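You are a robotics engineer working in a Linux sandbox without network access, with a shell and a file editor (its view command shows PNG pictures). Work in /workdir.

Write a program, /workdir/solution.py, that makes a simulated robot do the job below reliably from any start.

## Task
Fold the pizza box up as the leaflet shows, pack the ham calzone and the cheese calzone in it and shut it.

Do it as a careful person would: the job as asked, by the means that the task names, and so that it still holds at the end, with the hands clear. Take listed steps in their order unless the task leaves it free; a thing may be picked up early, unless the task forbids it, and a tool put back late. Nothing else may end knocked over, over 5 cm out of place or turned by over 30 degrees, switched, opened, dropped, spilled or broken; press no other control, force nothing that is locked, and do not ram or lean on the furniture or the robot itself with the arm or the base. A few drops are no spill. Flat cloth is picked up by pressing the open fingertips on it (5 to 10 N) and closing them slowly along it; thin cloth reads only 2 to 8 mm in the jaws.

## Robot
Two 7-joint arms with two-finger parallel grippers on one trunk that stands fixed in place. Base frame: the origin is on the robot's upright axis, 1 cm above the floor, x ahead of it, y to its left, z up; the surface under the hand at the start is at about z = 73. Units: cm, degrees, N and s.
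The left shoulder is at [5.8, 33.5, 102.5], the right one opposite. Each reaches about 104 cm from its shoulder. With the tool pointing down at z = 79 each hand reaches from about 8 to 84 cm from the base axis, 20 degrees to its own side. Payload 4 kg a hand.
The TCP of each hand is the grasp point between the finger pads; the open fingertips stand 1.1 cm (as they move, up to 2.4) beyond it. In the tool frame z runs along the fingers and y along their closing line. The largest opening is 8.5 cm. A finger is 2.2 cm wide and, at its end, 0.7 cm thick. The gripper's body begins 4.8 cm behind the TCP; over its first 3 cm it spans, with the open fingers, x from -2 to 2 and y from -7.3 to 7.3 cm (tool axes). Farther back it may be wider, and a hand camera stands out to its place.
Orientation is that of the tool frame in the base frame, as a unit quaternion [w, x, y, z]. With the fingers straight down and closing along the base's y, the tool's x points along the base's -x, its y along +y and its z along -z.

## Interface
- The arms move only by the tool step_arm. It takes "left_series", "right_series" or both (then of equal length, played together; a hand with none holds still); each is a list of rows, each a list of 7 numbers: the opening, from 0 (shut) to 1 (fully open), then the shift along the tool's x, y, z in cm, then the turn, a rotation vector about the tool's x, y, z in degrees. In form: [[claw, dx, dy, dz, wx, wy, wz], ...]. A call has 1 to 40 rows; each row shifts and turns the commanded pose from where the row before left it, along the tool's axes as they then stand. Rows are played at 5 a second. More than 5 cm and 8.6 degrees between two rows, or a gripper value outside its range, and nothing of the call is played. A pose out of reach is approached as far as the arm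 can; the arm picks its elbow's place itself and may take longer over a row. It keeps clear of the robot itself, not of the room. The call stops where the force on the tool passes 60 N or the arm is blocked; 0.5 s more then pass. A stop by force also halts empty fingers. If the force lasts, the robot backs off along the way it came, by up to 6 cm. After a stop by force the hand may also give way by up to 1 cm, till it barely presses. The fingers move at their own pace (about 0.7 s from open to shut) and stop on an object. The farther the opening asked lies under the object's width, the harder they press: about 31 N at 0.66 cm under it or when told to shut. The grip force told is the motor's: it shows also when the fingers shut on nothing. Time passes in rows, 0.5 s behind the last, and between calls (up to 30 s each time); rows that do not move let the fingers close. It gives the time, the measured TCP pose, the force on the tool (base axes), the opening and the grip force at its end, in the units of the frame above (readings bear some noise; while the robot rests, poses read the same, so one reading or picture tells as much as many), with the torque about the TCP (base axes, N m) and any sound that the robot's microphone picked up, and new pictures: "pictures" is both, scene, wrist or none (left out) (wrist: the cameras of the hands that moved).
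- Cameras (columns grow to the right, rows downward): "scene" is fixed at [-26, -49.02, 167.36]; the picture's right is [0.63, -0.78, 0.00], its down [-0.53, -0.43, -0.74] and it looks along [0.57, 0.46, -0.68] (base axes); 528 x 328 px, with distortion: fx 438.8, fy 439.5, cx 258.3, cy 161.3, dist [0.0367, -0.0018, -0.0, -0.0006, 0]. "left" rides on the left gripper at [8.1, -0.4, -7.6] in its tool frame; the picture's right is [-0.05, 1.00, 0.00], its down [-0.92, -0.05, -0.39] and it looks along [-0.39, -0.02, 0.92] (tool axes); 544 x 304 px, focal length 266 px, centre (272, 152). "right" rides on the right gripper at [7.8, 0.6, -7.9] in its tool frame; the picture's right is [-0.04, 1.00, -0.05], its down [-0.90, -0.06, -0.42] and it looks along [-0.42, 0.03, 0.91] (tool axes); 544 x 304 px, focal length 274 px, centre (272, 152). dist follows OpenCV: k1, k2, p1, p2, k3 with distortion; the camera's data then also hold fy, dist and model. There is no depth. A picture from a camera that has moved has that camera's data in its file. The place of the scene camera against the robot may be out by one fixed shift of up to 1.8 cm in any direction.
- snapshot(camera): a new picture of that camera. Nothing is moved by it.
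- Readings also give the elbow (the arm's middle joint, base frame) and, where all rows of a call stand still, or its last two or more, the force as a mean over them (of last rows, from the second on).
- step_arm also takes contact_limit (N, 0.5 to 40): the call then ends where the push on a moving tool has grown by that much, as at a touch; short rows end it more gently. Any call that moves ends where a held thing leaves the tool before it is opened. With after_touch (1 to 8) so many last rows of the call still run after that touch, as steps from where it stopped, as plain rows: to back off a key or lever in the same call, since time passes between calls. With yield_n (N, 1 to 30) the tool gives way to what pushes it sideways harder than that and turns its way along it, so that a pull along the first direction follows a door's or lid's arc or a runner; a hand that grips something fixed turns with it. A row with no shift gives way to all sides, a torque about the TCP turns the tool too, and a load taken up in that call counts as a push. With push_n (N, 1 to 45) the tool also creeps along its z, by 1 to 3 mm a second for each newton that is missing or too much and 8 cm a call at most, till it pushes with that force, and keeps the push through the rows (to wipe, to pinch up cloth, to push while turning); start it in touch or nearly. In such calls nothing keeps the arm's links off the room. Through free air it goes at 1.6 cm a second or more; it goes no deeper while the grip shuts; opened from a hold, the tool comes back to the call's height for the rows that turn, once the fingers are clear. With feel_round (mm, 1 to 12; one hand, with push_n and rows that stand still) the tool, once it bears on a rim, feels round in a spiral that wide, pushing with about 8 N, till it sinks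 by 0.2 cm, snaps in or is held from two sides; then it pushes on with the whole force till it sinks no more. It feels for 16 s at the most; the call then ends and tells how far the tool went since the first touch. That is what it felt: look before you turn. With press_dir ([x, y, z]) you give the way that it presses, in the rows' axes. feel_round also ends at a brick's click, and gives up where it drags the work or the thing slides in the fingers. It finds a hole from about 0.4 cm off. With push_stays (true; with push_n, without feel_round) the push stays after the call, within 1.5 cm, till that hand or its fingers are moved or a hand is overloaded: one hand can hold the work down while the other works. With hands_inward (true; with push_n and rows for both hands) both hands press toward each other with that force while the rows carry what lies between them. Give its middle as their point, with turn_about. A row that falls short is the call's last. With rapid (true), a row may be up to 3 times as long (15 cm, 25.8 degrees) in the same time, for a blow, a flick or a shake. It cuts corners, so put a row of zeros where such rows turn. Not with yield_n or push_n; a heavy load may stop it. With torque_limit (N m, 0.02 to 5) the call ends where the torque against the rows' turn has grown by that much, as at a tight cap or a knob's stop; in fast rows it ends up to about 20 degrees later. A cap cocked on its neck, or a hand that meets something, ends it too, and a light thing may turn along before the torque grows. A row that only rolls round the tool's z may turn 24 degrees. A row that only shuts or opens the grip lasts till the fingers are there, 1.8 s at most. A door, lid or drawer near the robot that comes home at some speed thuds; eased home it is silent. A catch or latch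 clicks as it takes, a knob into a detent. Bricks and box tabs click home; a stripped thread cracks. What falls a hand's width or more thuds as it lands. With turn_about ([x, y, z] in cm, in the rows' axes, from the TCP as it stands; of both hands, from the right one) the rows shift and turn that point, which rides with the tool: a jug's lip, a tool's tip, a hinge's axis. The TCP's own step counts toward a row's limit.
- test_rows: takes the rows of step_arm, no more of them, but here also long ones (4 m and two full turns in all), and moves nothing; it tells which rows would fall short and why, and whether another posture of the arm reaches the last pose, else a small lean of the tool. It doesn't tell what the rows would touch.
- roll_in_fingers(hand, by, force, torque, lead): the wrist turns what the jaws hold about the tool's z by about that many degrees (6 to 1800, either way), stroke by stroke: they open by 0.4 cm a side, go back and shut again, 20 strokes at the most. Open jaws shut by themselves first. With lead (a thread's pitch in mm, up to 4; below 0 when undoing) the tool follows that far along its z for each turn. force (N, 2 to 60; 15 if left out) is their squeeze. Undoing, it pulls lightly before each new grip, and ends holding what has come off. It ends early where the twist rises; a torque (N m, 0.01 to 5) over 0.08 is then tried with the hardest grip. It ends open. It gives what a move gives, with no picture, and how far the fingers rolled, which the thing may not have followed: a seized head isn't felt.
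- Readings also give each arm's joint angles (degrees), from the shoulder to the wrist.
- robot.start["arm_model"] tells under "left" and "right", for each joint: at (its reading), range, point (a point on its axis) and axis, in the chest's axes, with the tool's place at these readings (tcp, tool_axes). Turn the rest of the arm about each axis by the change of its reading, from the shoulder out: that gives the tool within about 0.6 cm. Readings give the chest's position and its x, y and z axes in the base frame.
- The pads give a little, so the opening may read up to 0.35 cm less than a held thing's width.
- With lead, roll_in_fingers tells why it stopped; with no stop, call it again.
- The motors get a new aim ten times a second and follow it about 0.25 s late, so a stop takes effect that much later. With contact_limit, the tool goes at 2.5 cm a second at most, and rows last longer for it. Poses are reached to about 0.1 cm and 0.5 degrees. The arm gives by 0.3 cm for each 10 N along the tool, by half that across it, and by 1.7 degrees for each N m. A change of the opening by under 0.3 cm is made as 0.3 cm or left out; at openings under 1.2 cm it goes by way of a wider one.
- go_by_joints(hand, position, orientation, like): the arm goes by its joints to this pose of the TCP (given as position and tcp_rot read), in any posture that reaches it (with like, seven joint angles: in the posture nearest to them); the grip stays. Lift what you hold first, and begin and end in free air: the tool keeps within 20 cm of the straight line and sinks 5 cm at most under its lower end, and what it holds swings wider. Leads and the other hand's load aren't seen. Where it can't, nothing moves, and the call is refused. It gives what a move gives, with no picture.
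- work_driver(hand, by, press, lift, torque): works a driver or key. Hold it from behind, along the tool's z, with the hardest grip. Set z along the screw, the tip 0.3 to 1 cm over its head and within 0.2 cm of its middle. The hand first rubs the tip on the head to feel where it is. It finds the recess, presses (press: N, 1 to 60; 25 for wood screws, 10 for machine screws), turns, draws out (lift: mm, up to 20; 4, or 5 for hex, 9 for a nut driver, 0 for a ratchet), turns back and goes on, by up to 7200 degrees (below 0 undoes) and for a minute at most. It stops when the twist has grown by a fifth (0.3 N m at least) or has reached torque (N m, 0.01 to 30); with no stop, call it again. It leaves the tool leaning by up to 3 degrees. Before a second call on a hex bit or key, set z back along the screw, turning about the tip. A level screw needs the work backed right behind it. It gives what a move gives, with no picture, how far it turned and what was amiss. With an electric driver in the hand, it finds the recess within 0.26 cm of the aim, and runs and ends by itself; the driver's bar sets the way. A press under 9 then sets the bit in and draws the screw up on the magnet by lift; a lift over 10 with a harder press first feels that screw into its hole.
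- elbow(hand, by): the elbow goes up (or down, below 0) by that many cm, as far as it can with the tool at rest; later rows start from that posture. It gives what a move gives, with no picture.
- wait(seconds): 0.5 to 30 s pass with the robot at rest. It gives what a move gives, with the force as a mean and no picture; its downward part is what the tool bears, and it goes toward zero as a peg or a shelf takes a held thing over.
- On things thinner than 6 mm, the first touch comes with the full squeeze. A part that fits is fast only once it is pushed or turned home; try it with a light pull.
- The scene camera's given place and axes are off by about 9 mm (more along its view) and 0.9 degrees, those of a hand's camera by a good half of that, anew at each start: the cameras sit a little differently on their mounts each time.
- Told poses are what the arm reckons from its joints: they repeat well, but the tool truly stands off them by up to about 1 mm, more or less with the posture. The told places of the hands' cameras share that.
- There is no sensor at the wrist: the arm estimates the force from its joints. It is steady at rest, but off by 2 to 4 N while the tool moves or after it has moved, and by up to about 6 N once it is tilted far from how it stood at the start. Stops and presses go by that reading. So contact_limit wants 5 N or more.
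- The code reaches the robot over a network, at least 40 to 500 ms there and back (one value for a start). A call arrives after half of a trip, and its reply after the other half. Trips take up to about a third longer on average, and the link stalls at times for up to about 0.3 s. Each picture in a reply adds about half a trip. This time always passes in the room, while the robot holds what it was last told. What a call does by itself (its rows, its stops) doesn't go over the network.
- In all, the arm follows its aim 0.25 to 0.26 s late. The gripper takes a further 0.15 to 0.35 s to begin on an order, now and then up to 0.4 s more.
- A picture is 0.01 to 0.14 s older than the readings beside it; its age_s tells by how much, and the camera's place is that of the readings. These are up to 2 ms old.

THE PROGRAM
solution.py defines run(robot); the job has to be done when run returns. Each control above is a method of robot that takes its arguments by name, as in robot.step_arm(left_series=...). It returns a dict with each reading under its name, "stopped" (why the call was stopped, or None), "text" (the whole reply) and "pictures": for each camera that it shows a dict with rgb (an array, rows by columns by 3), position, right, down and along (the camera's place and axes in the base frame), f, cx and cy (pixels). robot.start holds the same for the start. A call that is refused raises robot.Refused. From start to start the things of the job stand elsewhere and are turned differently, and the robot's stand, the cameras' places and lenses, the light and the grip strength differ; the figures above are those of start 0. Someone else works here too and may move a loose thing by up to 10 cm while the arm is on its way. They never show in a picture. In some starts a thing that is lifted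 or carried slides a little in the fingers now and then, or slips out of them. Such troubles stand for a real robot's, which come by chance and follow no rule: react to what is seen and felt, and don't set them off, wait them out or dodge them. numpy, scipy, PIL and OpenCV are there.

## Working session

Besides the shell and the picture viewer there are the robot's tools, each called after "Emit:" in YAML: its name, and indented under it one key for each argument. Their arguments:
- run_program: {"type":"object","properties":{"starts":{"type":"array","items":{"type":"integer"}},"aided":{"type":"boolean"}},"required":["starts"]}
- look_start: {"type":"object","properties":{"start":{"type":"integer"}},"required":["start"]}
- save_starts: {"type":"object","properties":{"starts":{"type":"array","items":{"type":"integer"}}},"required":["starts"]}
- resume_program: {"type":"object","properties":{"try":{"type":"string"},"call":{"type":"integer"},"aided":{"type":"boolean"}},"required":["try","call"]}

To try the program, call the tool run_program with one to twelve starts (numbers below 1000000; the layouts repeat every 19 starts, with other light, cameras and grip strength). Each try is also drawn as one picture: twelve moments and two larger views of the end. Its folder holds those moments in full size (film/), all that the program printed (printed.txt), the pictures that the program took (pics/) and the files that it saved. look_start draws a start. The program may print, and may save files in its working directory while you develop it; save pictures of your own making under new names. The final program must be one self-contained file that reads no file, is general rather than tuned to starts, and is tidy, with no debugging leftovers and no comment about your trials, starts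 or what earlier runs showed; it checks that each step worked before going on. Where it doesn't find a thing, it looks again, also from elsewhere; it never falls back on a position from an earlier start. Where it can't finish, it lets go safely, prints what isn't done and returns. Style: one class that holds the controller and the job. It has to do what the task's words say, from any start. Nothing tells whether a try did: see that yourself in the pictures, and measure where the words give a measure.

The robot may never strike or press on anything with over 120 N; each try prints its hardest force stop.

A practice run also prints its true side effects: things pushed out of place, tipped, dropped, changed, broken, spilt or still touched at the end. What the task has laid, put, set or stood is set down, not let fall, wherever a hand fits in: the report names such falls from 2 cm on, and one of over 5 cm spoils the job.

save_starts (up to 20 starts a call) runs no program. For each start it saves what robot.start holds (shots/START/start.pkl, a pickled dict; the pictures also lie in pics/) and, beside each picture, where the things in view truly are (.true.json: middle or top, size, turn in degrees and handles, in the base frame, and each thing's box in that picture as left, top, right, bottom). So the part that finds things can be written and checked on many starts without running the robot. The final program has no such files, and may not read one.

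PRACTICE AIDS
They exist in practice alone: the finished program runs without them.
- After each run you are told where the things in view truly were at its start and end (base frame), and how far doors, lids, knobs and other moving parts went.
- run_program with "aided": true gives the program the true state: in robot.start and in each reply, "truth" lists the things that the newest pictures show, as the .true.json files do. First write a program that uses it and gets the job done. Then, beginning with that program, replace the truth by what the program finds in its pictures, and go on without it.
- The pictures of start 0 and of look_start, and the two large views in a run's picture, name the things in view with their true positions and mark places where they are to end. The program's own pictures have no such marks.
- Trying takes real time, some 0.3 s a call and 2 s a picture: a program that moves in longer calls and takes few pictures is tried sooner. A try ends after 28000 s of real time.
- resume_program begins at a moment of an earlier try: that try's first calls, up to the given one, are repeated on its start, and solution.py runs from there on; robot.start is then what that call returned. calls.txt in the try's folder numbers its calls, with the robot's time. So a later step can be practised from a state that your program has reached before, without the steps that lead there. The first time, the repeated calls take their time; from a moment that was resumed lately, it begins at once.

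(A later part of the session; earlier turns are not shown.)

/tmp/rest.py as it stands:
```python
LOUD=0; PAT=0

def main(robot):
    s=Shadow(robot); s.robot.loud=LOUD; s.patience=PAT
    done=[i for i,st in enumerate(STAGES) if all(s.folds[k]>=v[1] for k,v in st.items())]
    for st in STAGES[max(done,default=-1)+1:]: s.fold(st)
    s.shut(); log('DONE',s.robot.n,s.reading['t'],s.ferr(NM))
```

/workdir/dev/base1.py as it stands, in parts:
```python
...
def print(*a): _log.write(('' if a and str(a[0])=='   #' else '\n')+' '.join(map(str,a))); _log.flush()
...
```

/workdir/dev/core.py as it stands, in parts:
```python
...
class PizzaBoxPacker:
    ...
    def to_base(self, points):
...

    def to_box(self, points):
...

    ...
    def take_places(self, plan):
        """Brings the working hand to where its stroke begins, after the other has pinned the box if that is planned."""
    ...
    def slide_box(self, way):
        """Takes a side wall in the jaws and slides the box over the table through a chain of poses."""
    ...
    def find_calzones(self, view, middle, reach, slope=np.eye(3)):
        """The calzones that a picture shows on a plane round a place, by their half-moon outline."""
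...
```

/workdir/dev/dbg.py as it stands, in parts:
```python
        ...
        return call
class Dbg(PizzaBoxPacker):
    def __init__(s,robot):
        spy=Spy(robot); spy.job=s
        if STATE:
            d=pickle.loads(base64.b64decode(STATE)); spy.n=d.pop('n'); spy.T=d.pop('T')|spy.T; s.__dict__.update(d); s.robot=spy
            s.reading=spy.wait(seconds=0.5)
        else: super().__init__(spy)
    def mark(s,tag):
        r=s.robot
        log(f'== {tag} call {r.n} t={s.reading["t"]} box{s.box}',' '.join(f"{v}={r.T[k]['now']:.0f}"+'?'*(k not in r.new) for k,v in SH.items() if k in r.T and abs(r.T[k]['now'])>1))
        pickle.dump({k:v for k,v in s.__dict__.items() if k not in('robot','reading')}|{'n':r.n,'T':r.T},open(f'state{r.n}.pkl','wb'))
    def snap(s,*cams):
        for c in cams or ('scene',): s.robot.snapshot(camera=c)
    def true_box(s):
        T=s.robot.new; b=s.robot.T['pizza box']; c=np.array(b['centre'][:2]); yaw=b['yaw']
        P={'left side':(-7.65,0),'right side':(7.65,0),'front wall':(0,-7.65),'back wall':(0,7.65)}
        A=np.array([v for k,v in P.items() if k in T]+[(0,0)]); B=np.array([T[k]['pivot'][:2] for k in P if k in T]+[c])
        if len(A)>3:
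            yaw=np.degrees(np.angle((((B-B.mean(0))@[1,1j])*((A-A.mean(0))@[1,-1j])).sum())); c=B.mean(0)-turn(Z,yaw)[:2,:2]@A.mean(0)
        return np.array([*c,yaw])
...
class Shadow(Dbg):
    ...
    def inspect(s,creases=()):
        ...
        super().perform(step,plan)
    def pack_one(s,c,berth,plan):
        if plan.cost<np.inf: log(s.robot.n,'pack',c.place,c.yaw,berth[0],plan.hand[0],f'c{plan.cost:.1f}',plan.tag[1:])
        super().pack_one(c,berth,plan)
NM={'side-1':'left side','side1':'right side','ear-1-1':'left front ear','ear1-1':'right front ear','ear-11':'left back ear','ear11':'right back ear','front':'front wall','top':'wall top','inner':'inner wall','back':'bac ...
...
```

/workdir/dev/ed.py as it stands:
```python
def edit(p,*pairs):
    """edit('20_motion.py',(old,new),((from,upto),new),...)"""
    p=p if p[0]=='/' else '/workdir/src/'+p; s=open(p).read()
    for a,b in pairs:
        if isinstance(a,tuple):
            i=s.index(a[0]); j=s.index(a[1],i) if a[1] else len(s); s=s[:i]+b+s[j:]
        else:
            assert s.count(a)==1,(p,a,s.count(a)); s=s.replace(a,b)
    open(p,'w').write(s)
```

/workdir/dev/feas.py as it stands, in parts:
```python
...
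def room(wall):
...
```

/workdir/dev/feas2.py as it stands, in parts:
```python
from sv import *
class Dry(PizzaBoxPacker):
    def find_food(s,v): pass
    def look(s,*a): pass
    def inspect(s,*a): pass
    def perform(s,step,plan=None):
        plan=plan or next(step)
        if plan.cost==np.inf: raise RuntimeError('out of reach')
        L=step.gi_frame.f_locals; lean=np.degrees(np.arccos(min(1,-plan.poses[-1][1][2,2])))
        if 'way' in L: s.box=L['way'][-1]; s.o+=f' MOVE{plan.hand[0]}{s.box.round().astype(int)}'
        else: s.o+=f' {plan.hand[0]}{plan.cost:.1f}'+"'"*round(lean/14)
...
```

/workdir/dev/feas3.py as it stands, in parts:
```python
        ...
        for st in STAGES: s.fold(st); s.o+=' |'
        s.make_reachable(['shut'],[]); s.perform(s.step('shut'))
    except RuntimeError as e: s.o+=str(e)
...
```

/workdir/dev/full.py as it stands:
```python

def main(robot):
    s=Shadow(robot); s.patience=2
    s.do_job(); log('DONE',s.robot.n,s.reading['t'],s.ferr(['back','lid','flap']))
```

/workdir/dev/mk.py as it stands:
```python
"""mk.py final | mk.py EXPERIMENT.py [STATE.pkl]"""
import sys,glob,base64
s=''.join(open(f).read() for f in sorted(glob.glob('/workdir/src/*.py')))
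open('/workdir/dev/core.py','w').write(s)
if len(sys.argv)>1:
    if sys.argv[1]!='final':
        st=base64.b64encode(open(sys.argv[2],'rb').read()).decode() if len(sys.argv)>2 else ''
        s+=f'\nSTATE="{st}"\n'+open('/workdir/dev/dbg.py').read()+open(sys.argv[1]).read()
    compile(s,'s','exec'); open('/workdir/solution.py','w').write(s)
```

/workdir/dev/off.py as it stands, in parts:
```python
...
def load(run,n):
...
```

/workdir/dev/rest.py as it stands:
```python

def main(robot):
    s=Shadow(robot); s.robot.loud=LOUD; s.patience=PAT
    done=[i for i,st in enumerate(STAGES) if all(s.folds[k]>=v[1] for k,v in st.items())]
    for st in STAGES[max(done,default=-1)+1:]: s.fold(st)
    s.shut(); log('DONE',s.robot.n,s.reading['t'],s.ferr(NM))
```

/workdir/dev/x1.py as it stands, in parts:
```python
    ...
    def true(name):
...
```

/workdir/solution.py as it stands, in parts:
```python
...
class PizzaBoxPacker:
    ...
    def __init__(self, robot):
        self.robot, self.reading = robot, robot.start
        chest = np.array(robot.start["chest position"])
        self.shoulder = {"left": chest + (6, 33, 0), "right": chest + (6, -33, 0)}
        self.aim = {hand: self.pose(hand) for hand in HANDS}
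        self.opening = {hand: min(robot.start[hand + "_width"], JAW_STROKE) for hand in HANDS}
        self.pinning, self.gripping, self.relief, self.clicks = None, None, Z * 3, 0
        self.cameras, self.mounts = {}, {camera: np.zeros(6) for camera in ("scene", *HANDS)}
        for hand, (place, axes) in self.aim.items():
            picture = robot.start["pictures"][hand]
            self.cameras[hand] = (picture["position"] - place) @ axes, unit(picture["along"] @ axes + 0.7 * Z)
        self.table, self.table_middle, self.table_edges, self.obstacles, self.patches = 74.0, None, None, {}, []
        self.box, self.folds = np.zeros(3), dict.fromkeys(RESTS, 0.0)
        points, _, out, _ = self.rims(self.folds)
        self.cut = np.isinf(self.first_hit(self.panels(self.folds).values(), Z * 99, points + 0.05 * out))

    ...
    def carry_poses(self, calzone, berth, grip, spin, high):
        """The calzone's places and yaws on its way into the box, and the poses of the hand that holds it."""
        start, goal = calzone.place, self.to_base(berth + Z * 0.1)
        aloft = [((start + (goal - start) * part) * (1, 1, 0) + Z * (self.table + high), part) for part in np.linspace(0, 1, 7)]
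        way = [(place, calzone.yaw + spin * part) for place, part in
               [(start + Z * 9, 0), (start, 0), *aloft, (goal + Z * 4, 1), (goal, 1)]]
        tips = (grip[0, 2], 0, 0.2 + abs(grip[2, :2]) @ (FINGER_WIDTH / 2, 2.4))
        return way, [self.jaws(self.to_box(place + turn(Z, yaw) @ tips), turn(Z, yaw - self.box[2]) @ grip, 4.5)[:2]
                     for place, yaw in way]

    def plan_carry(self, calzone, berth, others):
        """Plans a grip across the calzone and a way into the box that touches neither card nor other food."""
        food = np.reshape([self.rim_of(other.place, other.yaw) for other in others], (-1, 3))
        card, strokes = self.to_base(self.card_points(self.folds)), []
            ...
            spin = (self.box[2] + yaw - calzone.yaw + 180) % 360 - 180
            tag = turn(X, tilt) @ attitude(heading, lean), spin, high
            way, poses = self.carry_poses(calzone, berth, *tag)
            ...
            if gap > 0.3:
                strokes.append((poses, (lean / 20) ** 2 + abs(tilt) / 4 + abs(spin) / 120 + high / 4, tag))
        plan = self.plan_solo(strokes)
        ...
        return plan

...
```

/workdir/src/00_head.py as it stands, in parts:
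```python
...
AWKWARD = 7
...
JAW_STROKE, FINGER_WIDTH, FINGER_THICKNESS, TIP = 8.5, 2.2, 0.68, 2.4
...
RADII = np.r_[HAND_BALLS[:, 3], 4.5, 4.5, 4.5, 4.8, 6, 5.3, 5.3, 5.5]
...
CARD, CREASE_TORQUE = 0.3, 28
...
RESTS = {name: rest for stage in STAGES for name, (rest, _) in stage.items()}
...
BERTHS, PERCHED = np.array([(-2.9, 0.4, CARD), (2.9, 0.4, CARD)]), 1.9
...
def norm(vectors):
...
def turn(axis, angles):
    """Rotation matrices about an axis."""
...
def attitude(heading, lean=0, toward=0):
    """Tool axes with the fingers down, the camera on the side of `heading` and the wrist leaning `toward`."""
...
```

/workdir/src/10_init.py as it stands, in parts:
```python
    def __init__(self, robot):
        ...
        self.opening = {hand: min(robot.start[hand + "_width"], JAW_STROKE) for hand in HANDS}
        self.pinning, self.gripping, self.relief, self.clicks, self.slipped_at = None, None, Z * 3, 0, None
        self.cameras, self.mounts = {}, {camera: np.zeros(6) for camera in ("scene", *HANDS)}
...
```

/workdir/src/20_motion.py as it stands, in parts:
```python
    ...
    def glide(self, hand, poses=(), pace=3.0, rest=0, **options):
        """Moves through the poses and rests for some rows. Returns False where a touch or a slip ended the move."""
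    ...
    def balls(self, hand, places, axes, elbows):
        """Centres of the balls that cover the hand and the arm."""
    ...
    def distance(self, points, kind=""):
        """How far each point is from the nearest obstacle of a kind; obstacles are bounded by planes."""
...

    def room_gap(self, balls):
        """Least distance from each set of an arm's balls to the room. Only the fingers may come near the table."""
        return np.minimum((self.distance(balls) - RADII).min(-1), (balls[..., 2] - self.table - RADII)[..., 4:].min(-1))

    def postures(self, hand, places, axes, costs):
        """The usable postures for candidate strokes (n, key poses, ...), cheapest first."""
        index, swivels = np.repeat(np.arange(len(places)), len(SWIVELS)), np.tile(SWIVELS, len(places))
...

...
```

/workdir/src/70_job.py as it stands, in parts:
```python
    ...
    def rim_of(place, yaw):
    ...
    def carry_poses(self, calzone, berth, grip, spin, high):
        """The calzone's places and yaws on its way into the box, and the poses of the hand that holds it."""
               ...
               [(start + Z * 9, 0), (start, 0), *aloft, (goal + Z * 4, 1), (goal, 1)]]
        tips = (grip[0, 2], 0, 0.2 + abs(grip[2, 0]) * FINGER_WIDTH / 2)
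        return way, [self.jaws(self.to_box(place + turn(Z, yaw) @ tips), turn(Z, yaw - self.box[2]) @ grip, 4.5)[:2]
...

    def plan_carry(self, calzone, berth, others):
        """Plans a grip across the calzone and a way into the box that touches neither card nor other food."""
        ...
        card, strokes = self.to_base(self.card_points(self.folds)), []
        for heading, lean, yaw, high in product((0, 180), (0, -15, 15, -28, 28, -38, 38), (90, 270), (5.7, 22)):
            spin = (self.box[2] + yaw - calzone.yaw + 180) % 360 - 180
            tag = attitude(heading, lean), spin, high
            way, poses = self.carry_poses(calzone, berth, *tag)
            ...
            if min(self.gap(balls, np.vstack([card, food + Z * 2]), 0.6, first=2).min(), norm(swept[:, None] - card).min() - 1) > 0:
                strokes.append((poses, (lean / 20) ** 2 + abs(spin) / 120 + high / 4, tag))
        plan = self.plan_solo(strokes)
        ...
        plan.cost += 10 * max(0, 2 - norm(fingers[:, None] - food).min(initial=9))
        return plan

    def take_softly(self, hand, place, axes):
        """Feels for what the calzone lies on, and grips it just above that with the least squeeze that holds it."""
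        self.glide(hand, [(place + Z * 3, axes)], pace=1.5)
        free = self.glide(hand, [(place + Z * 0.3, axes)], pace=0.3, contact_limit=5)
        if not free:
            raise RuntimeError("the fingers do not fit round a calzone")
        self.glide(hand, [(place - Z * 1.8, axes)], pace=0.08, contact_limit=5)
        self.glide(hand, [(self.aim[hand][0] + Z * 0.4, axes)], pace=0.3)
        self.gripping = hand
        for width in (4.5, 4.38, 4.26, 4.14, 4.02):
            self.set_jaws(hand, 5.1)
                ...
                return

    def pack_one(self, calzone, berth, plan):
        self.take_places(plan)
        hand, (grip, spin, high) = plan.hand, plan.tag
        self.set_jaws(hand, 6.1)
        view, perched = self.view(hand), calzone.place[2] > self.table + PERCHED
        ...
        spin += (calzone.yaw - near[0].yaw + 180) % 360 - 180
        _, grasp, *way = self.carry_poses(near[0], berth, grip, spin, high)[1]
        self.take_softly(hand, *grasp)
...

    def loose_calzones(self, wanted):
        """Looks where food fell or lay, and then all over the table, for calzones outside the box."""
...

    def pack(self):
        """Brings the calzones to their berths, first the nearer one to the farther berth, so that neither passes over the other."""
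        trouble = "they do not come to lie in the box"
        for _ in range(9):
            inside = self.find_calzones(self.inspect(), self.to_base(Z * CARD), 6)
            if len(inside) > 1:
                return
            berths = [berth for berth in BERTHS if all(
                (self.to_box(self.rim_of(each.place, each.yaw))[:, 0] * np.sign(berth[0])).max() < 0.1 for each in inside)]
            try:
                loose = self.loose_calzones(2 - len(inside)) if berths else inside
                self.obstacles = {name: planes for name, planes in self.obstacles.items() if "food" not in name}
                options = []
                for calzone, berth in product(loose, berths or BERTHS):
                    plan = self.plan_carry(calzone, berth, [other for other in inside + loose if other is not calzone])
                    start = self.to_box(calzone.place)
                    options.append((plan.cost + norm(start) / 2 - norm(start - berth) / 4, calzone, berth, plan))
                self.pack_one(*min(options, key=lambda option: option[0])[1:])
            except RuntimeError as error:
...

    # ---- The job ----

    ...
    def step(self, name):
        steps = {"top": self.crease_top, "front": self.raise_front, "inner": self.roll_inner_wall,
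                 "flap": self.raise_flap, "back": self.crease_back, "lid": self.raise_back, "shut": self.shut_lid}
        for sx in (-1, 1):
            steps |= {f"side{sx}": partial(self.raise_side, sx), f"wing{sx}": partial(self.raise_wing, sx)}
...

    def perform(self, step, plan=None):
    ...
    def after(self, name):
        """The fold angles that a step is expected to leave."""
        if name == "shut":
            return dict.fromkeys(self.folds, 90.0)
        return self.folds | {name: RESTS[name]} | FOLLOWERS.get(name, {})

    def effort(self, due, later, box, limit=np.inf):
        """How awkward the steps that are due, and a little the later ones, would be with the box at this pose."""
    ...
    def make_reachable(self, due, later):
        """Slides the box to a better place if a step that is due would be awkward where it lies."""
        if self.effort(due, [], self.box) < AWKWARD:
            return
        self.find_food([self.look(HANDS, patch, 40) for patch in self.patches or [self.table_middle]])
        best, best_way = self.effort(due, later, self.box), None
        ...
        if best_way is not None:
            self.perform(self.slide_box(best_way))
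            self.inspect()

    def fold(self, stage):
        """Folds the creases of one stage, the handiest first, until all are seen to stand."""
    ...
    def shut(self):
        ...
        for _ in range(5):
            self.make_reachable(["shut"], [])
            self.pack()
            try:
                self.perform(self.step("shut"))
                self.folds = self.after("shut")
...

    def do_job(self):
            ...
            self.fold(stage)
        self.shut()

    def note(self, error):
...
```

```bash
cd /workdir/dev && python3 - <<'E'
from ed import edit
edit('10_init.py',("self.pinning, self.gripping, self.relief, self.clicks, self.slipped_at = None, None, Z * 3, 0, None","self.pinning, self.gripping, self.relief, self.clicks = None, None, Z * 3, 0\n        self.packed, self.loose, self.berths, self.slipped_at = [], [], [], None"))
edit('20_motion.py',(("    def room_gap","    def postures"),'''    def room_gap(self, balls):
        """Least distance from each set of an arm's balls to the room. The fingers may touch the table and food to pack."""
        things = (self.distance(balls) - RADII)[..., 2 if self.loose else 0:]
        return np.minimum(things.min(-1), (balls[..., 2] - self.table - RADII)[..., 4:].min(-1))

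'''))
edit('70_job.py',
 ("        return plan\n\n    def take_softly",'''        plan.calzone, plan.berth = calzone, berth
        return plan

    def plan_packing(self):
        """Prefers the nearer calzone and the farther berth, so that neither calzone passes over the other."""
        def rank(plan):
            start = self.to_box(plan.calzone.place)
            return plan.cost + norm(start) / 2 - norm(start - plan.berth) / 4

        return min((self.plan_carry(calzone, berth, [other for other in self.packed + self.loose if other is not calzone])
                    for calzone, berth in product(self.loose, self.berths or BERTHS)), key=rank)

    def take_softly'''),
 ('''    def pack_one(self, calzone, berth, plan):
        self.take_places(plan)
        hand, (grip, spin, high) = plan.hand, plan.tag
''','''    def pack_one(self, plan):
        self.take_places(plan)
        hand, calzone, (grip, spin, high) = plan.hand, plan.calzone, plan.tag
'''),
 ("self.carry_poses(near[0], berth,","self.carry_poses(near[0], plan.berth,"),
 (("    def pack(self","    # ---- The job"),'''    def pack(self):
        """Brings each calzone to a berth in the box; one that has fallen across both berths is laid anew first."""
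        trouble = "they do not come to lie in the box"
        for _ in range(12):
            self.packed = self.find_calzones(self.inspect(), self.to_base(Z * CARD), 6)
            if len(self.packed) > 1:
                return
            rims = [self.to_box(self.rim_of(each.place, each.yaw)) for each in self.packed]
            self.berths = [berth for berth in BERTHS if all((rim[:, 0] * np.sign(berth[0])).max() < 0.1 for rim in rims)]
            try:
                self.loose = self.loose_calzones(2 - len(self.packed)) if self.berths else self.packed
                if not (self.berths and self.make_reachable(["pack"], ["shut"])):
                    self.pack_one(self.plan_packing())
            except RuntimeError as error:
                trouble = self.note(error)
        raise RuntimeError(f"the calzones are not packed: {trouble}")

'''),
 ('"lid": self.raise_back, "shut": self.shut_lid}','"lid": self.raise_back,\n                 "pack": lambda: iter([self.plan_packing()]), "shut": self.shut_lid}'),
 ('''        if name == "shut":
            return dict.fromkeys(self.folds, 90.0)
''','''        if name not in RESTS:
            return dict.fromkeys(self.folds, 90.0) if name == "shut" else self.folds
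'''),
 ('''would be awkward where it lies."""
        if self.effort(due, [], self.box) < AWKWARD:
            return
''','''would be awkward where it lies. Returns whether it did."""
        if self.effort(due, [], self.box) < AWKWARD:
            return False
'''),
 ('''            self.perform(self.slide_box(best_way))
            self.inspect()
''','''            self.perform(self.slide_box(best_way))
            self.inspect()
        return best_way is not None
'''),
 ('''            self.make_reachable(["shut"], [])
            self.pack()
            try:
''','''            try:
                self.make_reachable(["shut"], [])
'''),
 ("        self.shut()\n","        self.pack()\n        self.shut()\n"))
edit('/workdir/dev/dbg.py',("def pack_one(s,c,berth,plan):","def pack_one(s,plan):\n        c,berth=plan.calzone,plan.berth"),("super().pack_one(c,berth,plan)","super().pack_one(plan)"),("f'c{plan.cost:.1f}',plan.tag[1:])","f'c{plan.cost:.1f} l{np.degrees(np.arccos(-plan.tag[0][2,2])):.0f} spin{plan.tag[1]:.0f} h{plan.tag[2]}')"))
edit('/workdir/dev/rest.py',("s.shut();","s.pack(); s.shut();"))
edit('/workdir/dev/feas3.py',(("        s.make_reachable(['shut']",""),'''        s.packed=[]; s.berths=list(BERTHS); s.loose=[SimpleNamespace(place=np.array([*T[k]['centre'][:2],s.table+1]),yaw=T[k]['yaw']) for k in ('ham calzone','cheese calzone')]
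        s.o+=' PACK'
        for k in range(2):
            s.make_reachable(['pack'],['shut']); p=s.plan_packing(); s.perform((x for x in [p]),p)
            if k==0: s.loose=[c for c in s.loose if c is not p.calzone]; s.berths=[b for b in BERTHS if b[0]!=p.berth[0]]
        s.o+=' |'; s.make_reachable(['shut'],[]); s.perform(s.step('shut'))
    except RuntimeError as e: s.o+=str(e)
    print(s.o,f'{time.time()-t:.0f}s',flush=True)
'''))
E
python3 mk.py; export OMP_NUM_THREADS=1; ls -d ../runs/058* | xargs -n1 basename | xargs -P2 -n1 timeout 500 python3 feas3.py 2>&1 | sed 's/  */ /g; s/\] .*PACK/] PACK/' | cut -c1-330
```

```text
Traceback (most recent call last):
 File "/workdir/dev/feas3.py", line 10, in <module>
 for st in STAGES: s.fold(st); s.o+=' |'
 ~~~~~~^^^^
 File "/workdir/dev/core.py", line 1392, in fold
 plans = {name: next(step) for name, step in steps.items()}
 ~~~~^^^^^^
 File "/workdir/dev/core.py", line 641, in raise_panel
 hand, axes = yield self.plan_stroke(keys, choices, spots, np.r_[crease, 0] + out, **{name: min(peak, 80)})
 ~~~~~~~~~~~~~~~~^^^^^^^^^^^^^^^^^^^^^^^^^^^^^^^^^^^^^^^^^^^^^^^^^^^^^^^^^^^^^^^^^^^^^^^
 File "/workdir/dev/core.py", line 597, in plan_stroke
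 return self.plan_pair(strokes, self.pin_choices(spots, [self.folds, self.folds | after]))
 ~~~~~~~~~~~~~~^^^^^^^^^^^^^^^^^^^^^^^^^^^^^^^^^^^^^^^^^^^^^^^^^^^^^^^^^^^^^^^^^^^^
 File "/workdir/dev/core.py", line 566, in plan_pair
 work = self.postures(hand, *self.stacked(strokes))
 File "/workdir/dev/core.py", line 352, in postures
 gaps = self.room_gap(balls).min(1)
 ~~~~~~~~~~~~~^^^^^^^
 File "/workdir/dev/core.py", line 341, in room_gap
 things = (self.distance(balls) - RADII)[..., 2 if self.loose else 0:]
 ^^^^^^^^^^
AttributeError: 'Dry' object has no attribute 'loose'. Did you mean: 'look'?
Traceback (most recent call last):
 File "/workdir/dev/feas3.py", line 10, in <module>
 for st in STAGES: s.fold(st); s.o+=' |'
 ~~~~~~^^^^
 File "/workdir/dev/core.py", line 1392, in fold
 plans = {name: next(step) for name, step in steps.items()}
 ~~~~^^^^^^
 File "/workdir/dev/core.py", line 641, in raise_panel
 hand, axes = yield self.plan_stroke(keys, choices, spots, np.r_[crease, 0] + out, **{name: min(peak, 80)})
 ~~~~~~~~~~~~~~~~^^^^^^^^^^^^^^^^^^^^^^^^^^^^^^^^^^^^^^^^^^^^^^^^^^^^^^^^^^^^^^^^^^^^^^^
 File "/workdir/dev/core.py", line 597, in plan_stroke
 return self.plan_pair(strokes, self.pin_choices(spots, [self.folds, self.folds | after]))
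 ~~~~~~~~~~~~~~^^^^^^^^^^^^^^^^^^^^^^^^^^^^^^^^^^^^^^^^^^^^^^^^^^^^^^^^^^^^^^^^^^^^
 File "/workdir/dev/core.py", line 566, in plan_pair
 work = self.postures(hand, *self.stacked(strokes))
 File "/workdir/dev/core.py", line 352, in postures
 gaps = self.room_gap(balls).min(1)
 ~~~~~~~~~~~~~^^^^^^^
 File "/workdir/dev/core.py", line 341, in room_gap
 things = (self.distance(balls) - RADII)[..., 2 if self.loose else 0:]
 ^^^^^^^^^^
AttributeError: 'Dry' object has no attribute 'loose'. Did you mean: 'look'?
Traceback (most recent call last):
 File "/workdir/dev/feas3.py", line 10, in <module>
 for st in STAGES: s.fold(st); s.o+=' |'
 ~~~~~~^^^^
 File "/workdir/dev/core.py", line 1392, in fold
 plans = {name: next(step) for name, step in steps.items()}
 ~~~~^^^^^^
 File "/workdir/dev/core.py", line 641, in raise_panel
 hand, axes = yield self.plan_stroke(keys, choices, spots, np.r_[crease, 0] + out, **{name: min(peak, 80)})
 ~~~~~~~~~~~~~~~~^^^^^^^^^^^^^^^^^^^^^^^^^^^^^^^^^^^^^^^^^^^^^^^^^^^^^^^^^^^^^^^^^^^^^^^
 File "/workdir/dev/core.py", line 597, in plan_stroke
 return self.plan_pair(strokes, self.pin_choices(spots, [self.folds, self.folds | after]))
 ~~~~~~~~~~~~~~^^^^^^^^^^^^^^^^^^^^^^^^^^^^^^^^^^^^^^^^^^^^^^^^^^^^^^^^^^^^^^^^^^^^
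 File "/workdir/dev/core.py", line 566, in plan_pair
 work = self.postures(hand, *self.stacked(strokes))
 File "/workdir/dev/core.py", line 352, in postures
 gaps = self.room_gap(balls).min(1)
 ~~~~~~~~~~~~~^^^^^^^
 File "/workdir/dev/core.py", line 341, in room_gap
 things = (self.distance(balls) - RADII)[..., 2 if self.loose else 0:]
 ^^^^^^^^^^
AttributeError: 'Dry' object has no attribute 'loose'. Did you mean: 'look'?
Traceback (most recent call last):
 File "/workdir/dev/feas3.py", line 10, in <module>
 for st in STAGES: s.fold(st); s.o+=' |'
 ~~~~~~^^^^
 File "/workdir/dev/core.py", line 1392, in fold
 plans = {name: next(step) for name, step in steps.items()}
 ~~~~^^^^^^
 File "/workdir/dev/core.py", line 641, in raise_panel
 hand, axes = yield self.plan_stroke(keys, choices, spots, np.r_[crease, 0] + out, **{name: min(peak, 80)})
 ~~~~~~~~~~~~~~~~^^^^^^^^^^^^^^^^^^^^^^^^^^^^^^^^^^^^^^^^^^^^^^^^^^^^^^^^^^^^^^^^^^^^^^^
 File "/workdir/dev/core.py", line 597, in plan_stroke
 return self.plan_pair(strokes, self.pin_choices(spots, [self.folds, self.folds | after]))
 ~~~~~~~~~~~~~~^^^^^^^^^^^^^^^^^^^^^^^^^^^^^^^^^^^^^^^^^^^^^^^^^^^^^^^^^^^^^^^^^^^^
 File "/workdir/dev/core.py", line 566, in plan_pair
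 work = self.postures(hand, *self.stacked(strokes))
 File "/workdir/dev/core.py", line 352, in postures
 gaps = self.room_gap(balls).min(1)
 ~~~~~~~~~~~~~^^^^^^^
 File "/workdir/dev/core.py", line 341, in room_gap
 things = (self.distance(balls) - RADII)[..., 2 if self.loose else 0:]
 ^^^^^^^^^^
AttributeError: 'Dry' object has no attribute 'loose'. Did you mean: 'look'?
Traceback (most recent call last):
 File "/workdir/dev/feas3.py", line 10, in <module>
 for st in STAGES: s.fold(st); s.o+=' |'
 ~~~~~~^^^^
 File "/workdir/dev/core.py", line 1392, in fold
 plans = {name: next(step) for name, step in steps.items()}
 ~~~~^^^^^^
 File "/workdir/dev/core.py", line 641, in raise_panel
 hand, axes = yield self.plan_stroke(keys, choices, spots, np.r_[crease, 0] + out, **{name: min(peak, 80)})
 ~~~~~~~~~~~~~~~~^^^^^^^^^^^^^^^^^^^^^^^^^^^^^^^^^^^^^^^^^^^^^^^^^^^^^^^^^^^^^^^^^^^^^^^
 File "/workdir/dev/core.py", line 597, in plan_stroke
 return self.plan_pair(strokes, self.pin_choices(spots, [self.folds, self.folds | after]))
 ~~~~~~~~~~~~~~^^^^^^^^^^^^^^^^^^^^^^^^^^^^^^^^^^^^^^^^^^^^^^^^^^^^^^^^^^^^^^^^^^^^
 File "/workdir/dev/core.py", line 566, in plan_pair
 work = self.postures(hand, *self.stacked(strokes))
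 File "/workdir/dev/core.py", line 352, in postures
 gaps = self.room_gap(balls).min(1)
 ~~~~~~~~~~~~~^^^^^^^
 File "/workdir/dev/core.py", line 341, in room_gap
 things = (self.distance(balls) - RADII)[..., 2 if self.loose else 0:]
 ^^^^^^^^^^
AttributeError: 'Dry' object has no attribute 'loose'. Did you mean: 'look'?
Traceback (most recent call last):
 File "/workdir/dev/feas3.py", line 10, in <module>
 for st in STAGES: s.fold(st); s.o+=' |'
 ~~~~~~^^^^
 File "/workdir/dev/core.py", line 1392, in fold
 plans = {name: next(step) for name, step in steps.items()}
 ~~~~^^^^^^
 File "/workdir/dev/core.py", line 641, in raise_panel
 hand, axes = yield self.plan_stroke(keys, choices, spots, np.r_[crease, 0] + out, **{name: min(peak, 80)})
 ~~~~~~~~~~~~~~~~^^^^^^^^^^^^^^^^^^^^^^^^^^^^^^^^^^^^^^^^^^^^^^^^^^^^^^^^^^^^^^^^^^^^^^^
 File "/workdir/dev/core.py", line 597, in plan_stroke
 return self.plan_pair(strokes, self.pin_choices(spots, [self.folds, self.folds | after]))
 ~~~~~~~~~~~~~~^^^^^^^^^^^^^^^^^^^^^^^^^^^^^^^^^^^^^^^^^^^^^^^^^^^^^^^^^^^^^^^^^^^^
 File "/workdir/dev/core.py", line 566, in plan_pair
 work = self.postures(hand, *self.stacked(strokes))
 File "/workdir/dev/core.py", line 352, in postures
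 gaps = self.room_gap(balls).min(1)
 ~~~~~~~~~~~~~^^^^^^^
 File "/workdir/dev/core.py", line 341, in room_gap
 things = (self.distance(balls) - RADII)[..., 2 if self.loose else 0:]
 ^^^^^^^^^^
AttributeError: 'Dry' object has no attribute 'loose'. Did you mean: 'look'?
Traceback (most recent call last):
 File "/workdir/dev/feas3.py", line 10, in <module>
 for st in STAGES: s.fold(st); s.o+=' |'
 ~~~~~~^^^^
 File "/workdir/dev/core.py", line 1392, in fold
 plans = {name: next(step) for name, step in steps.items()}
 ~~~~^^^^^^
 File "/workdir/dev/core.py", line 641, in raise_panel
 hand, axes = yield self.plan_stroke(keys, choices, spots, np.r_[crease, 0] + out, **{name: min(peak, 80)})
 ~~~~~~~~~~~~~~~~^^^^^^^^^^^^^^^^^^^^^^^^^^^^^^^^^^^^^^^^^^^^^^^^^^^^^^^^^^^^^^^^^^^^^^^
 File "/workdir/dev/core.py", line 597, in plan_stroke
 return self.plan_pair(strokes, self.pin_choices(spots, [self.folds, self.folds | after]))
 ~~~~~~~~~~~~~~^^^^^^^^^^^^^^^^^^^^^^^^^^^^^^^^^^^^^^^^^^^^^^^^^^^^^^^^^^^^^^^^^^^^
 File "/workdir/dev/core.py", line 566, in plan_pair
 work = self.postures(hand, *self.stacked(strokes))
 File "/workdir/dev/core.py", line 352, in postures
 gaps = self.room_gap(balls).min(1)
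 ~~~~~~~~~~~~~^^^^^^^
 File "/workdir/dev/core.py", line 341, in room_gap
 things = (self.distance(balls) - RADII)[..., 2 if self.loose else 0:]
 ^^^^^^^^^^
AttributeError: 'Dry' object has no attribute 'loose'. Did you mean: 'look'?
Traceback (most recent call last):
 File "/workdir/dev/feas3.py", line 10, in <module>
 for st in STAGES: s.fold(st); s.o+=' |'
 ~~~~~~^^^^
 File "/workdir/dev/core.py", line 1392, in fold
 plans = {name: next(step) for name, step in steps.items()}
 ~~~~^^^^^^
 File "/workdir/dev/core.py", line 641, in raise_panel
 hand, axes = yield self.plan_stroke(keys, choices, spots, np.r_[crease, 0] + out, **{name: min(peak, 80)})
 ~~~~~~~~~~~~~~~~^^^^^^^^^^^^^^^^^^^^^^^^^^^^^^^^^^^^^^^^^^^^^^^^^^^^^^^^^^^^^^^^^^^^^^^
 File "/workdir/dev/core.py", line 597, in plan_stroke
 return self.plan_pair(strokes, self.pin_choices(spots, [self.folds, self.folds | after]))
 ~~~~~~~~~~~~~~^^^^^^^^^^^^^^^^^^^^^^^^^^^^^^^^^^^^^^^^^^^^^^^^^^^^^^^^^^^^^^^^^^^^
 File "/workdir/dev/core.py", line 566, in plan_pair
 work = self.postures(hand, *self.stacked(strokes))
 File "/workdir/dev/core.py", line 352, in postures
 gaps = self.room_gap(balls).min(1)
 ~~~~~~~~~~~~~^^^^^^^
 File "/workdir/dev/core.py", line 341, in room_gap
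 things = (self.distance(balls) - RADII)[..., 2 if self.loose else 0:]
 ^^^^^^^^^^
AttributeError: 'Dry' object has no attribute 'loose'. Did you mean: 'look'?
Traceback (most recent call last):
 File "/workdir/dev/feas3.py", line 10, in <module>
 for st in STAGES: s.fold(st); s.o+=' |'
 ~~~~~~^^^^
 File "/workdir/dev/core.py", line 1392, in fold
 plans = {name: next(step) for name, step in steps.items()}
 ~~~~^^^^^^
 File "/workdir/dev/core.py", line 641, in raise_panel
 hand, axes = yield self.plan_stroke(keys, choices, spots, np.r_[crease, 0] + out, **{name: min(peak, 80)})
 ~~~~~~~~~~~~~~~~^^^^^^^^^^^^^^^^^^^^^^^^^^^^^^^^^^^^^^^^^^^^^^^^^^^^^^^^^^^^^^^^^^^^^^^
 File "/workdir/dev/core.py", line 597, in plan_stroke
 return self.plan_pair(strokes, self.pin_choices(spots, [self.folds, self.folds | after]))
 ~~~~~~~~~~~~~~^^^^^^^^^^^^^^^^^^^^^^^^^^^^^^^^^^^^^^^^^^^^^^^^^^^^^^^^^^^^^^^^^^^^
 File "/workdir/dev/core.py", line 566, in plan_pair
 work = self.postures(hand, *self.stacked(strokes))
 File "/workdir/dev/core.py", line 352, in postures
 gaps = self.room_gap(balls).min(1)
 ~~~~~~~~~~~~~^^^^^^^
 File "/workdir/dev/core.py", line 341, in room_gap
 things = (self.distance(balls) - RADII)[..., 2 if self.loose else 0:]
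 ^^^^^^^^^^
AttributeError: 'Dry' object has no attribute 'loose'. Did you mean: 'look'?
Traceback (most recent call last):
 File "/workdir/dev/feas3.py", line 10, in <module>
 for st in STAGES: s.fold(st); s.o+=' |'
 ~~~~~~^^^^
 File "/workdir/dev/core.py", line 1392, in fold
 plans = {name: next(step) for name, step in steps.items()}
 ~~~~^^^^^^
 File "/workdir/dev/core.py", line 641, in raise_panel
 hand, axes = yield self.plan_stroke(keys, choices, spots, np.r_[crease, 0] + out, **{name: min(peak, 80)})
 ~~~~~~~~~~~~~~~~^^^^^^^^^^^^^^^^^^^^^^^^^^^^^^^^^^^^^^^^^^^^^^^^^^^^^^^^^^^^^^^^^^^^^^^
 File "/workdir/dev/core.py", line 597, in plan_stroke
 return self.plan_pair(strokes, self.pin_choices(spots, [self.folds, self.folds | after]))
 ~~~~~~~~~~~~~~^^^^^^^^^^^^^^^^^^^^^^^^^^^^^^^^^^^^^^^^^^^^^^^^^^^^^^^^^^^^^^^^^^^^
 File "/workdir/dev/core.py", line 566, in plan_pair
 work = self.postures(hand, *self.stacked(strokes))
 File "/workdir/dev/core.py", line 352, in postures
 gaps = self.room_gap(balls).min(1)
 ~~~~~~~~~~~~~^^^^^^^
 File "/workdir/dev/core.py", line 341, in room_gap
 things = (self.distance(balls) - RADII)[..., 2 if self.loose else 0:]
 ^^^^^^^^^^
AttributeError: 'Dry' object has no attribute 'loose'. Did you mean: 'look'?
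Traceback (most recent call last):
 File "/workdir/dev/feas3.py", line 10, in <module>
 for st in STAGES: s.fold(st); s.o+=' |'
 ~~~~~~^^^^
 File "/workdir/dev/core.py", line 1392, in fold
 plans = {name: next(step) for name, step in steps.items()}
 ~~~~^^^^^^
 File "/workdir/dev/core.py", line 641, in raise_panel
 hand, axes = yield self.plan_stroke(keys, choices, spots, np.r_[crease, 0] + out, **{name: min(peak, 80)})
 ~~~~~~~~~~~~~~~~^^^^^^^^^^^^^^^^^^^^^^^^^^^^^^^^^^^^^^^^^^^^^^^^^^^^^^^^^^^^^^^^^^^^^^^
 File "/workdir/dev/core.py", line 597, in plan_stroke
 return self.plan_pair(strokes, self.pin_choices(spots, [self.folds, self.folds | after]))
 ~~~~~~~~~~~~~~^^^^^^^^^^^^^^^^^^^^^^^^^^^^^^^^^^^^^^^^^^^^^^^^^^^^^^^^^^^^^^^^^^^^
 File "/workdir/dev/core.py", line 566, in plan_pair
 work = self.postures(hand, *self.stacked(strokes))
 File "/workdir/dev/core.py", line 352, in postures
 gaps = self.room_gap(balls).min(1)
 ~~~~~~~~~~~~~^^^^^^^
 File "/workdir/dev/core.py", line 341, in room_gap
 things = (self.distance(balls) - RADII)[..., 2 if self.loose else 0:]
 ^^^^^^^^^^
AttributeError: 'Dry' object has no attribute 'loose'. Did you mean: 'look'?
Traceback (most recent call last):
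 File "/workdir/dev/feas3.py", line 10, in <module>
 for st in STAGES: s.fold(st); s.o+=' |'
 ~~~~~~^^^^
 File "/workdir/dev/core.py", line 1392, in fold
 plans = {name: next(step) for name, step in steps.items()}
 ~~~~^^^^^^
 File "/workdir/dev/core.py", line 641, in raise_panel
 hand, axes = yield self.plan_stroke(keys, choices, spots, np.r_[crease, 0] + out, **{name: min(peak, 80)})
 ~~~~~~~~~~~~~~~~^^^^^^^^^^^^^^^^^^^^^^^^^^^^^^^^^^^^^^^^^^^^^^^^^^^^^^^^^^^^^^^^^^^^^^^
 File "/workdir/dev/core.py", line 597, in plan_stroke
 return self.plan_pair(strokes, self.pin_choices(spots, [self.folds, self.folds | after]))
 ~~~~~~~~~~~~~~^^^^^^^^^^^^^^^^^^^^^^^^^^^^^^^^^^^^^^^^^^^^^^^^^^^^^^^^^^^^^^^^^^^^
 File "/workdir/dev/core.py", line 566, in plan_pair
 work = self.postures(hand, *self.stacked(strokes))
 File "/workdir/dev/core.py", line 352, in postures
 gaps = self.room_gap(balls).min(1)
 ~~~~~~~~~~~~~^^^^^^^
 File "/workdir/dev/core.py", line 341, in room_gap
 things = (self.distance(balls) - RADII)[..., 2 if self.loose else 0:]
 ^^^^^^^^^^
AttributeError: 'Dry' object has no attribute 'loose'. Did you mean: 'look'?
```

```bash
cd /workdir/dev && sed -i 's/^class Dry(PizzaBoxPacker):/class Dry(PizzaBoxPacker):\n    loose=[]/' feas2.py && sed -i 's/^class Dbg(PizzaBoxPacker):/class Dbg(PizzaBoxPacker):\n    loose=packed=[]; slipped_at=None/' dbg.py; export OMP_NUM_THREADS=1; ls -d ../runs/058* | xargs -n1 basename | xargs -P2 -n1 timeout 500 python3 feas3.py 2>&1 | sed 's/  */ /g; s/\] .*PACK/] PACK/' | cut -c1-250 | tail -12
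```

```text
21 L2 [ 58 18 -109] PACK l3.7' l4.6 | MOVEl[ 60 20 -209] l2.0 39s
20 L1 [ 63 31 -72] PACK l3.5 l4.2 | MOVEl[ 61 30 148] l3.8 39s
22 L3 [ 56 29 -24] PACK l5.3' MOVEl[ 54 25 -194] l8.2''' | l1.8 32s
23 L4 [69 12 25] PACK r3.4 r4.5 | MOVEl[ 67 13 145] l1.7 37s
25 L6 [ 43 18 -45] PACK r3.9 r3.6 | MOVEr[ 42 13 -95] l1.8 38s
24 L5 [58 16 1] PACK l3.4 r3.5 | MOVEl[ 62 10 -269] l1.6 52s
28 L9 [60 14 9] PACK r4.1 r4.2 | MOVEr[ 59 12 149] l1.4 34s
26 L7 [40 21 8] PACK MOVEl[35 17 28] r7.7 r3.2 | r3.4' 66s
29 L10 [ 50 11 -59] PACK r3.6 l6.4'' | MOVEr[ 52 9 -219] l1.7 30s
32 L13 [ 57 15 -102] PACK r3.9out of reach 42s
30 L11 [ 56 26 -97] PACK l4.2 l5.2' | MOVEl[ 61 29 -297] r3.7'' 55s
33 L14 [ 52 37 -87] PACK l3.6 l4.2 | MOVEl[ 52 44 -197] l5.1 40s
```

```bash
cd /workdir/dev && python3 - <<'E' 2>&1 | tail -40
import json,glob,numpy as np
R={}
for d in sorted(glob.glob('/workdir/shots/*'),key=lambda d:int(d.split('/')[-1])):
    i=int(d.split('/')[-1]); T={}
    for f in glob.glob(d+'/pics/*.true.json'):
        J=json.load(open(f)); J=J if isinstance(J,list) else next(v for v in J.values() if isinstance(v,list))
        T.update({t['name']:t for t in J})
    R.setdefault(i%19,[]).append(f"{i}:"+' '.join(f"({T[k]['centre'][0]:.0f},{T[k]['centre'][1]:.0f},{T[k]['yaw']:.0f})" for k in ('ham calzone','cheese calzone') if k in T))
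import pickle,sys
from off import *
for r in sorted(glob.glob('/workdir/runs/058*')):
    i=int(r.split('start')[1]); f=min(glob.glob(f'{r}/state*.pkl'),key=lambda f:int(f.split('state')[-1][:-4])); T=pickle.load(open(f,'rb'))['T']
    R[i%19].append(f"{i}:"+' '.join(f"({T[k]['centre'][0]:.0f},{T[k]['centre'][1]:.0f},{T[k]['yaw']:.0f})" for k in ('ham calzone','cheese calzone') if k in T)+str(T['ham calzone']['size'])+str(T['baking board']['size']))
for k in sorted(R): print(k,' | '.join(R[k]))
D=pickle.load(open('/workdir/runs/058_start32/state16.pkl','rb')) if 0 else pickle.load(open(min(glob.glob('/workdir/runs/058_start32/state*.pkl'),key=lambda f:int(f.split('state')[-1][:-4])),'rb'))
np.set_printoptions(precision=2); print({k:v[0] for k,v in D['obstacles'].items()})
E
```

```text
0 0:(44,-13,135) (33,-14,67) | 19:(44,-13,135) (33,-14,67) | 38:(44,-13,135) (33,-14,67) | 57:(44,-13,135) (33,-14,67) | 3002:(44,-13,135) (33,-14,67)
1 1:(56,2,-35) (64,7,64) | 20:(56,2,-35) (64,7,64)[10.4, 4.8, 2.5][13.2, 20.3, 1.0]
2 2:(48,-8,-142) (59,-5,-125) | 21:(48,-8,-142) (59,-5,-125)[10.4, 4.8, 2.5][14.2, 20.6, 1.0]
3 3:(76,6,-60) (84,9,-70) | 22:(76,6,-60) (84,9,-70) | 41:(76,6,-60) (84,9,-70) | 22:(76,6,-60) (84,9,-70)[10.4, 4.8, 2.5][14.1, 18.9, 1.0]
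4 4:(63,-11,115) (71,-16,75) | 23:(63,-11,115) (71,-16,75) | 42:(63,-11,115) (71,-16,75) | 23:(63,-11,115) (71,-16,75)[10.4, 4.8, 2.5][14.8, 19.6, 1.0]
5 5:(57,-11,21) (69,-10,48) | 24:(57,-11,21) (69,-10,48)[10.4, 4.8, 2.5][15.1, 20.5, 1.0]
6 6:(52,-8,126) (42,-10,56) | 2001:(52,-8,126) (42,-10,56) | 25:(52,-8,126) (42,-10,56)[10.4, 4.8, 2.5][13.8, 19.7, 1.0]
7 7:(32,-9,131) (38,-6,-63) | 26:(32,-9,131) (38,-6,-63) | 45:(32,-9,131) (38,-6,-63) | 5004:(32,-9,131) (38,-6,-63) | 26:(32,-9,131) (38,-6,-63)[10.4, 4.8, 2.5][14.8, 18.2, 0.9]
8 8:(54,-9,110) (44,-10,-165)
9 9:(70,-18,-117) (60,-13,69) | 28:(70,-18,-117) (60,-13,69)[10.4, 4.8, 2.5][15.1, 18.3, 0.9]
10 10:(66,-8,-34) (75,-10,115) | 29:(66,-8,-34) (75,-10,115)[10.4, 4.8, 2.5][13.0, 18.3, 1.1]
11 11:(55,6,-32) (62,2,-91) | 30:(55,6,-32) (62,2,-91)[10.4, 4.8, 2.5][14.8, 17.9, 1.0]
12 12:(66,-7,45) (74,-13,-152) | 1000:(66,-7,45) (74,-13,-152)
13 13:(70,-11,156) (81,-9,-67) | 4003:(70,-11,156) (81,-9,-67) | 32:(70,-11,156) (81,-9,-67)[10.4, 4.8, 2.5][13.3, 17.8, 1.0]
14 14:(56,8,169) (60,17,32) | 33:(56,8,169) (60,17,32) | 52:(56,8,169) (60,17,32) | 33:(56,8,169) (60,17,32)[10.4, 4.8, 2.5][13.9, 19.8, 1.1]
15 15:(75,2,154) (82,8,-48)
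16 16:(45,-6,60) (35,-6,-45)
17 17:(64,-4,115) (74,-4,-37)
18 18:(57,-7,-83) (64,-14,78)
{'wall': array([ -0.17,  -0.99,  -0.  , -52.7 ]), 'stove': array([  0.17,   0.99,  -0.  , -16.55]), 'pots': array([  0.17,   0.99,  -0.  , -19.55]), 'food 0 on the board': array([ 0.99,  0.14,  0.  , 82.83]), 'leaflet': array([ -0.95,   0.19,   0.26, -68.7 ])}
```

```bash
cd /workdir/dev && python3 - <<'E'
from ed import edit
edit('70_job.py',
 ("0.2 + abs(grip[2, 0]) * FINGER_WIDTH / 2)","0.2 + abs(grip[2, :2]) @ (FINGER_WIDTH / 2, 2.4))"),
 ("for heading, lean, yaw, high in product((0, 180), (0, -15, 15, -28, 28, -38, 38), (90, 270), (5.7, 22)):","for heading, lean, tilt, yaw, high in product((0, 180), (0, -15, 15, -28, 28, -38, 38), (0, -8, 8), (90, 270), (5.7, 22)):"),
 ("tag = attitude(heading, lean), spin, high","tag = turn(X, tilt) @ attitude(heading, lean), spin, high"),
 ("(lean / 20) ** 2 + abs(spin)","(lean / 20) ** 2 + abs(tilt) / 4 + abs(spin)"),
 ("self.aim[hand][0] + Z * 0.4, axes","self.aim[hand][0] + Z * (0.4 - abs(axes[2, 1])), axes"),
 ("for width in (4.5, 4.38, 4.26, 4.14, 4.02):","for width in np.arange(4.5, 3.7, -0.12):"),
 ('''        free = self.glide(hand, [(place + Z * 0.3, axes)], pace=0.3, contact_limit=5)
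        if not free:
''','''        if not self.glide(hand, [(place + Z * 0.3, axes)], pace=0.3, contact_limit=5):
'''))
E
python3 mk.py; export OMP_NUM_THREADS=1; echo 058_start22 058_start32 | xargs -P2 -n1 timeout 500 python3 feas3.py 2>&1 | sed 's/  */ /g; s/\] .*PACK/] PACK/' | cut -c1-250 | tail -12; cd ..; python3 dev/mk.py dev/full.py
```

```text
22 L3 [ 56 29 -24] PACK l5.3' MOVEl[ 54 25 -194] l7.9'' | l1.8 41s
32 L13 [ 57 15 -102] PACK r3.9 MOVEr[ 53 2 -202] l9.5''' | l2.3 56s
```

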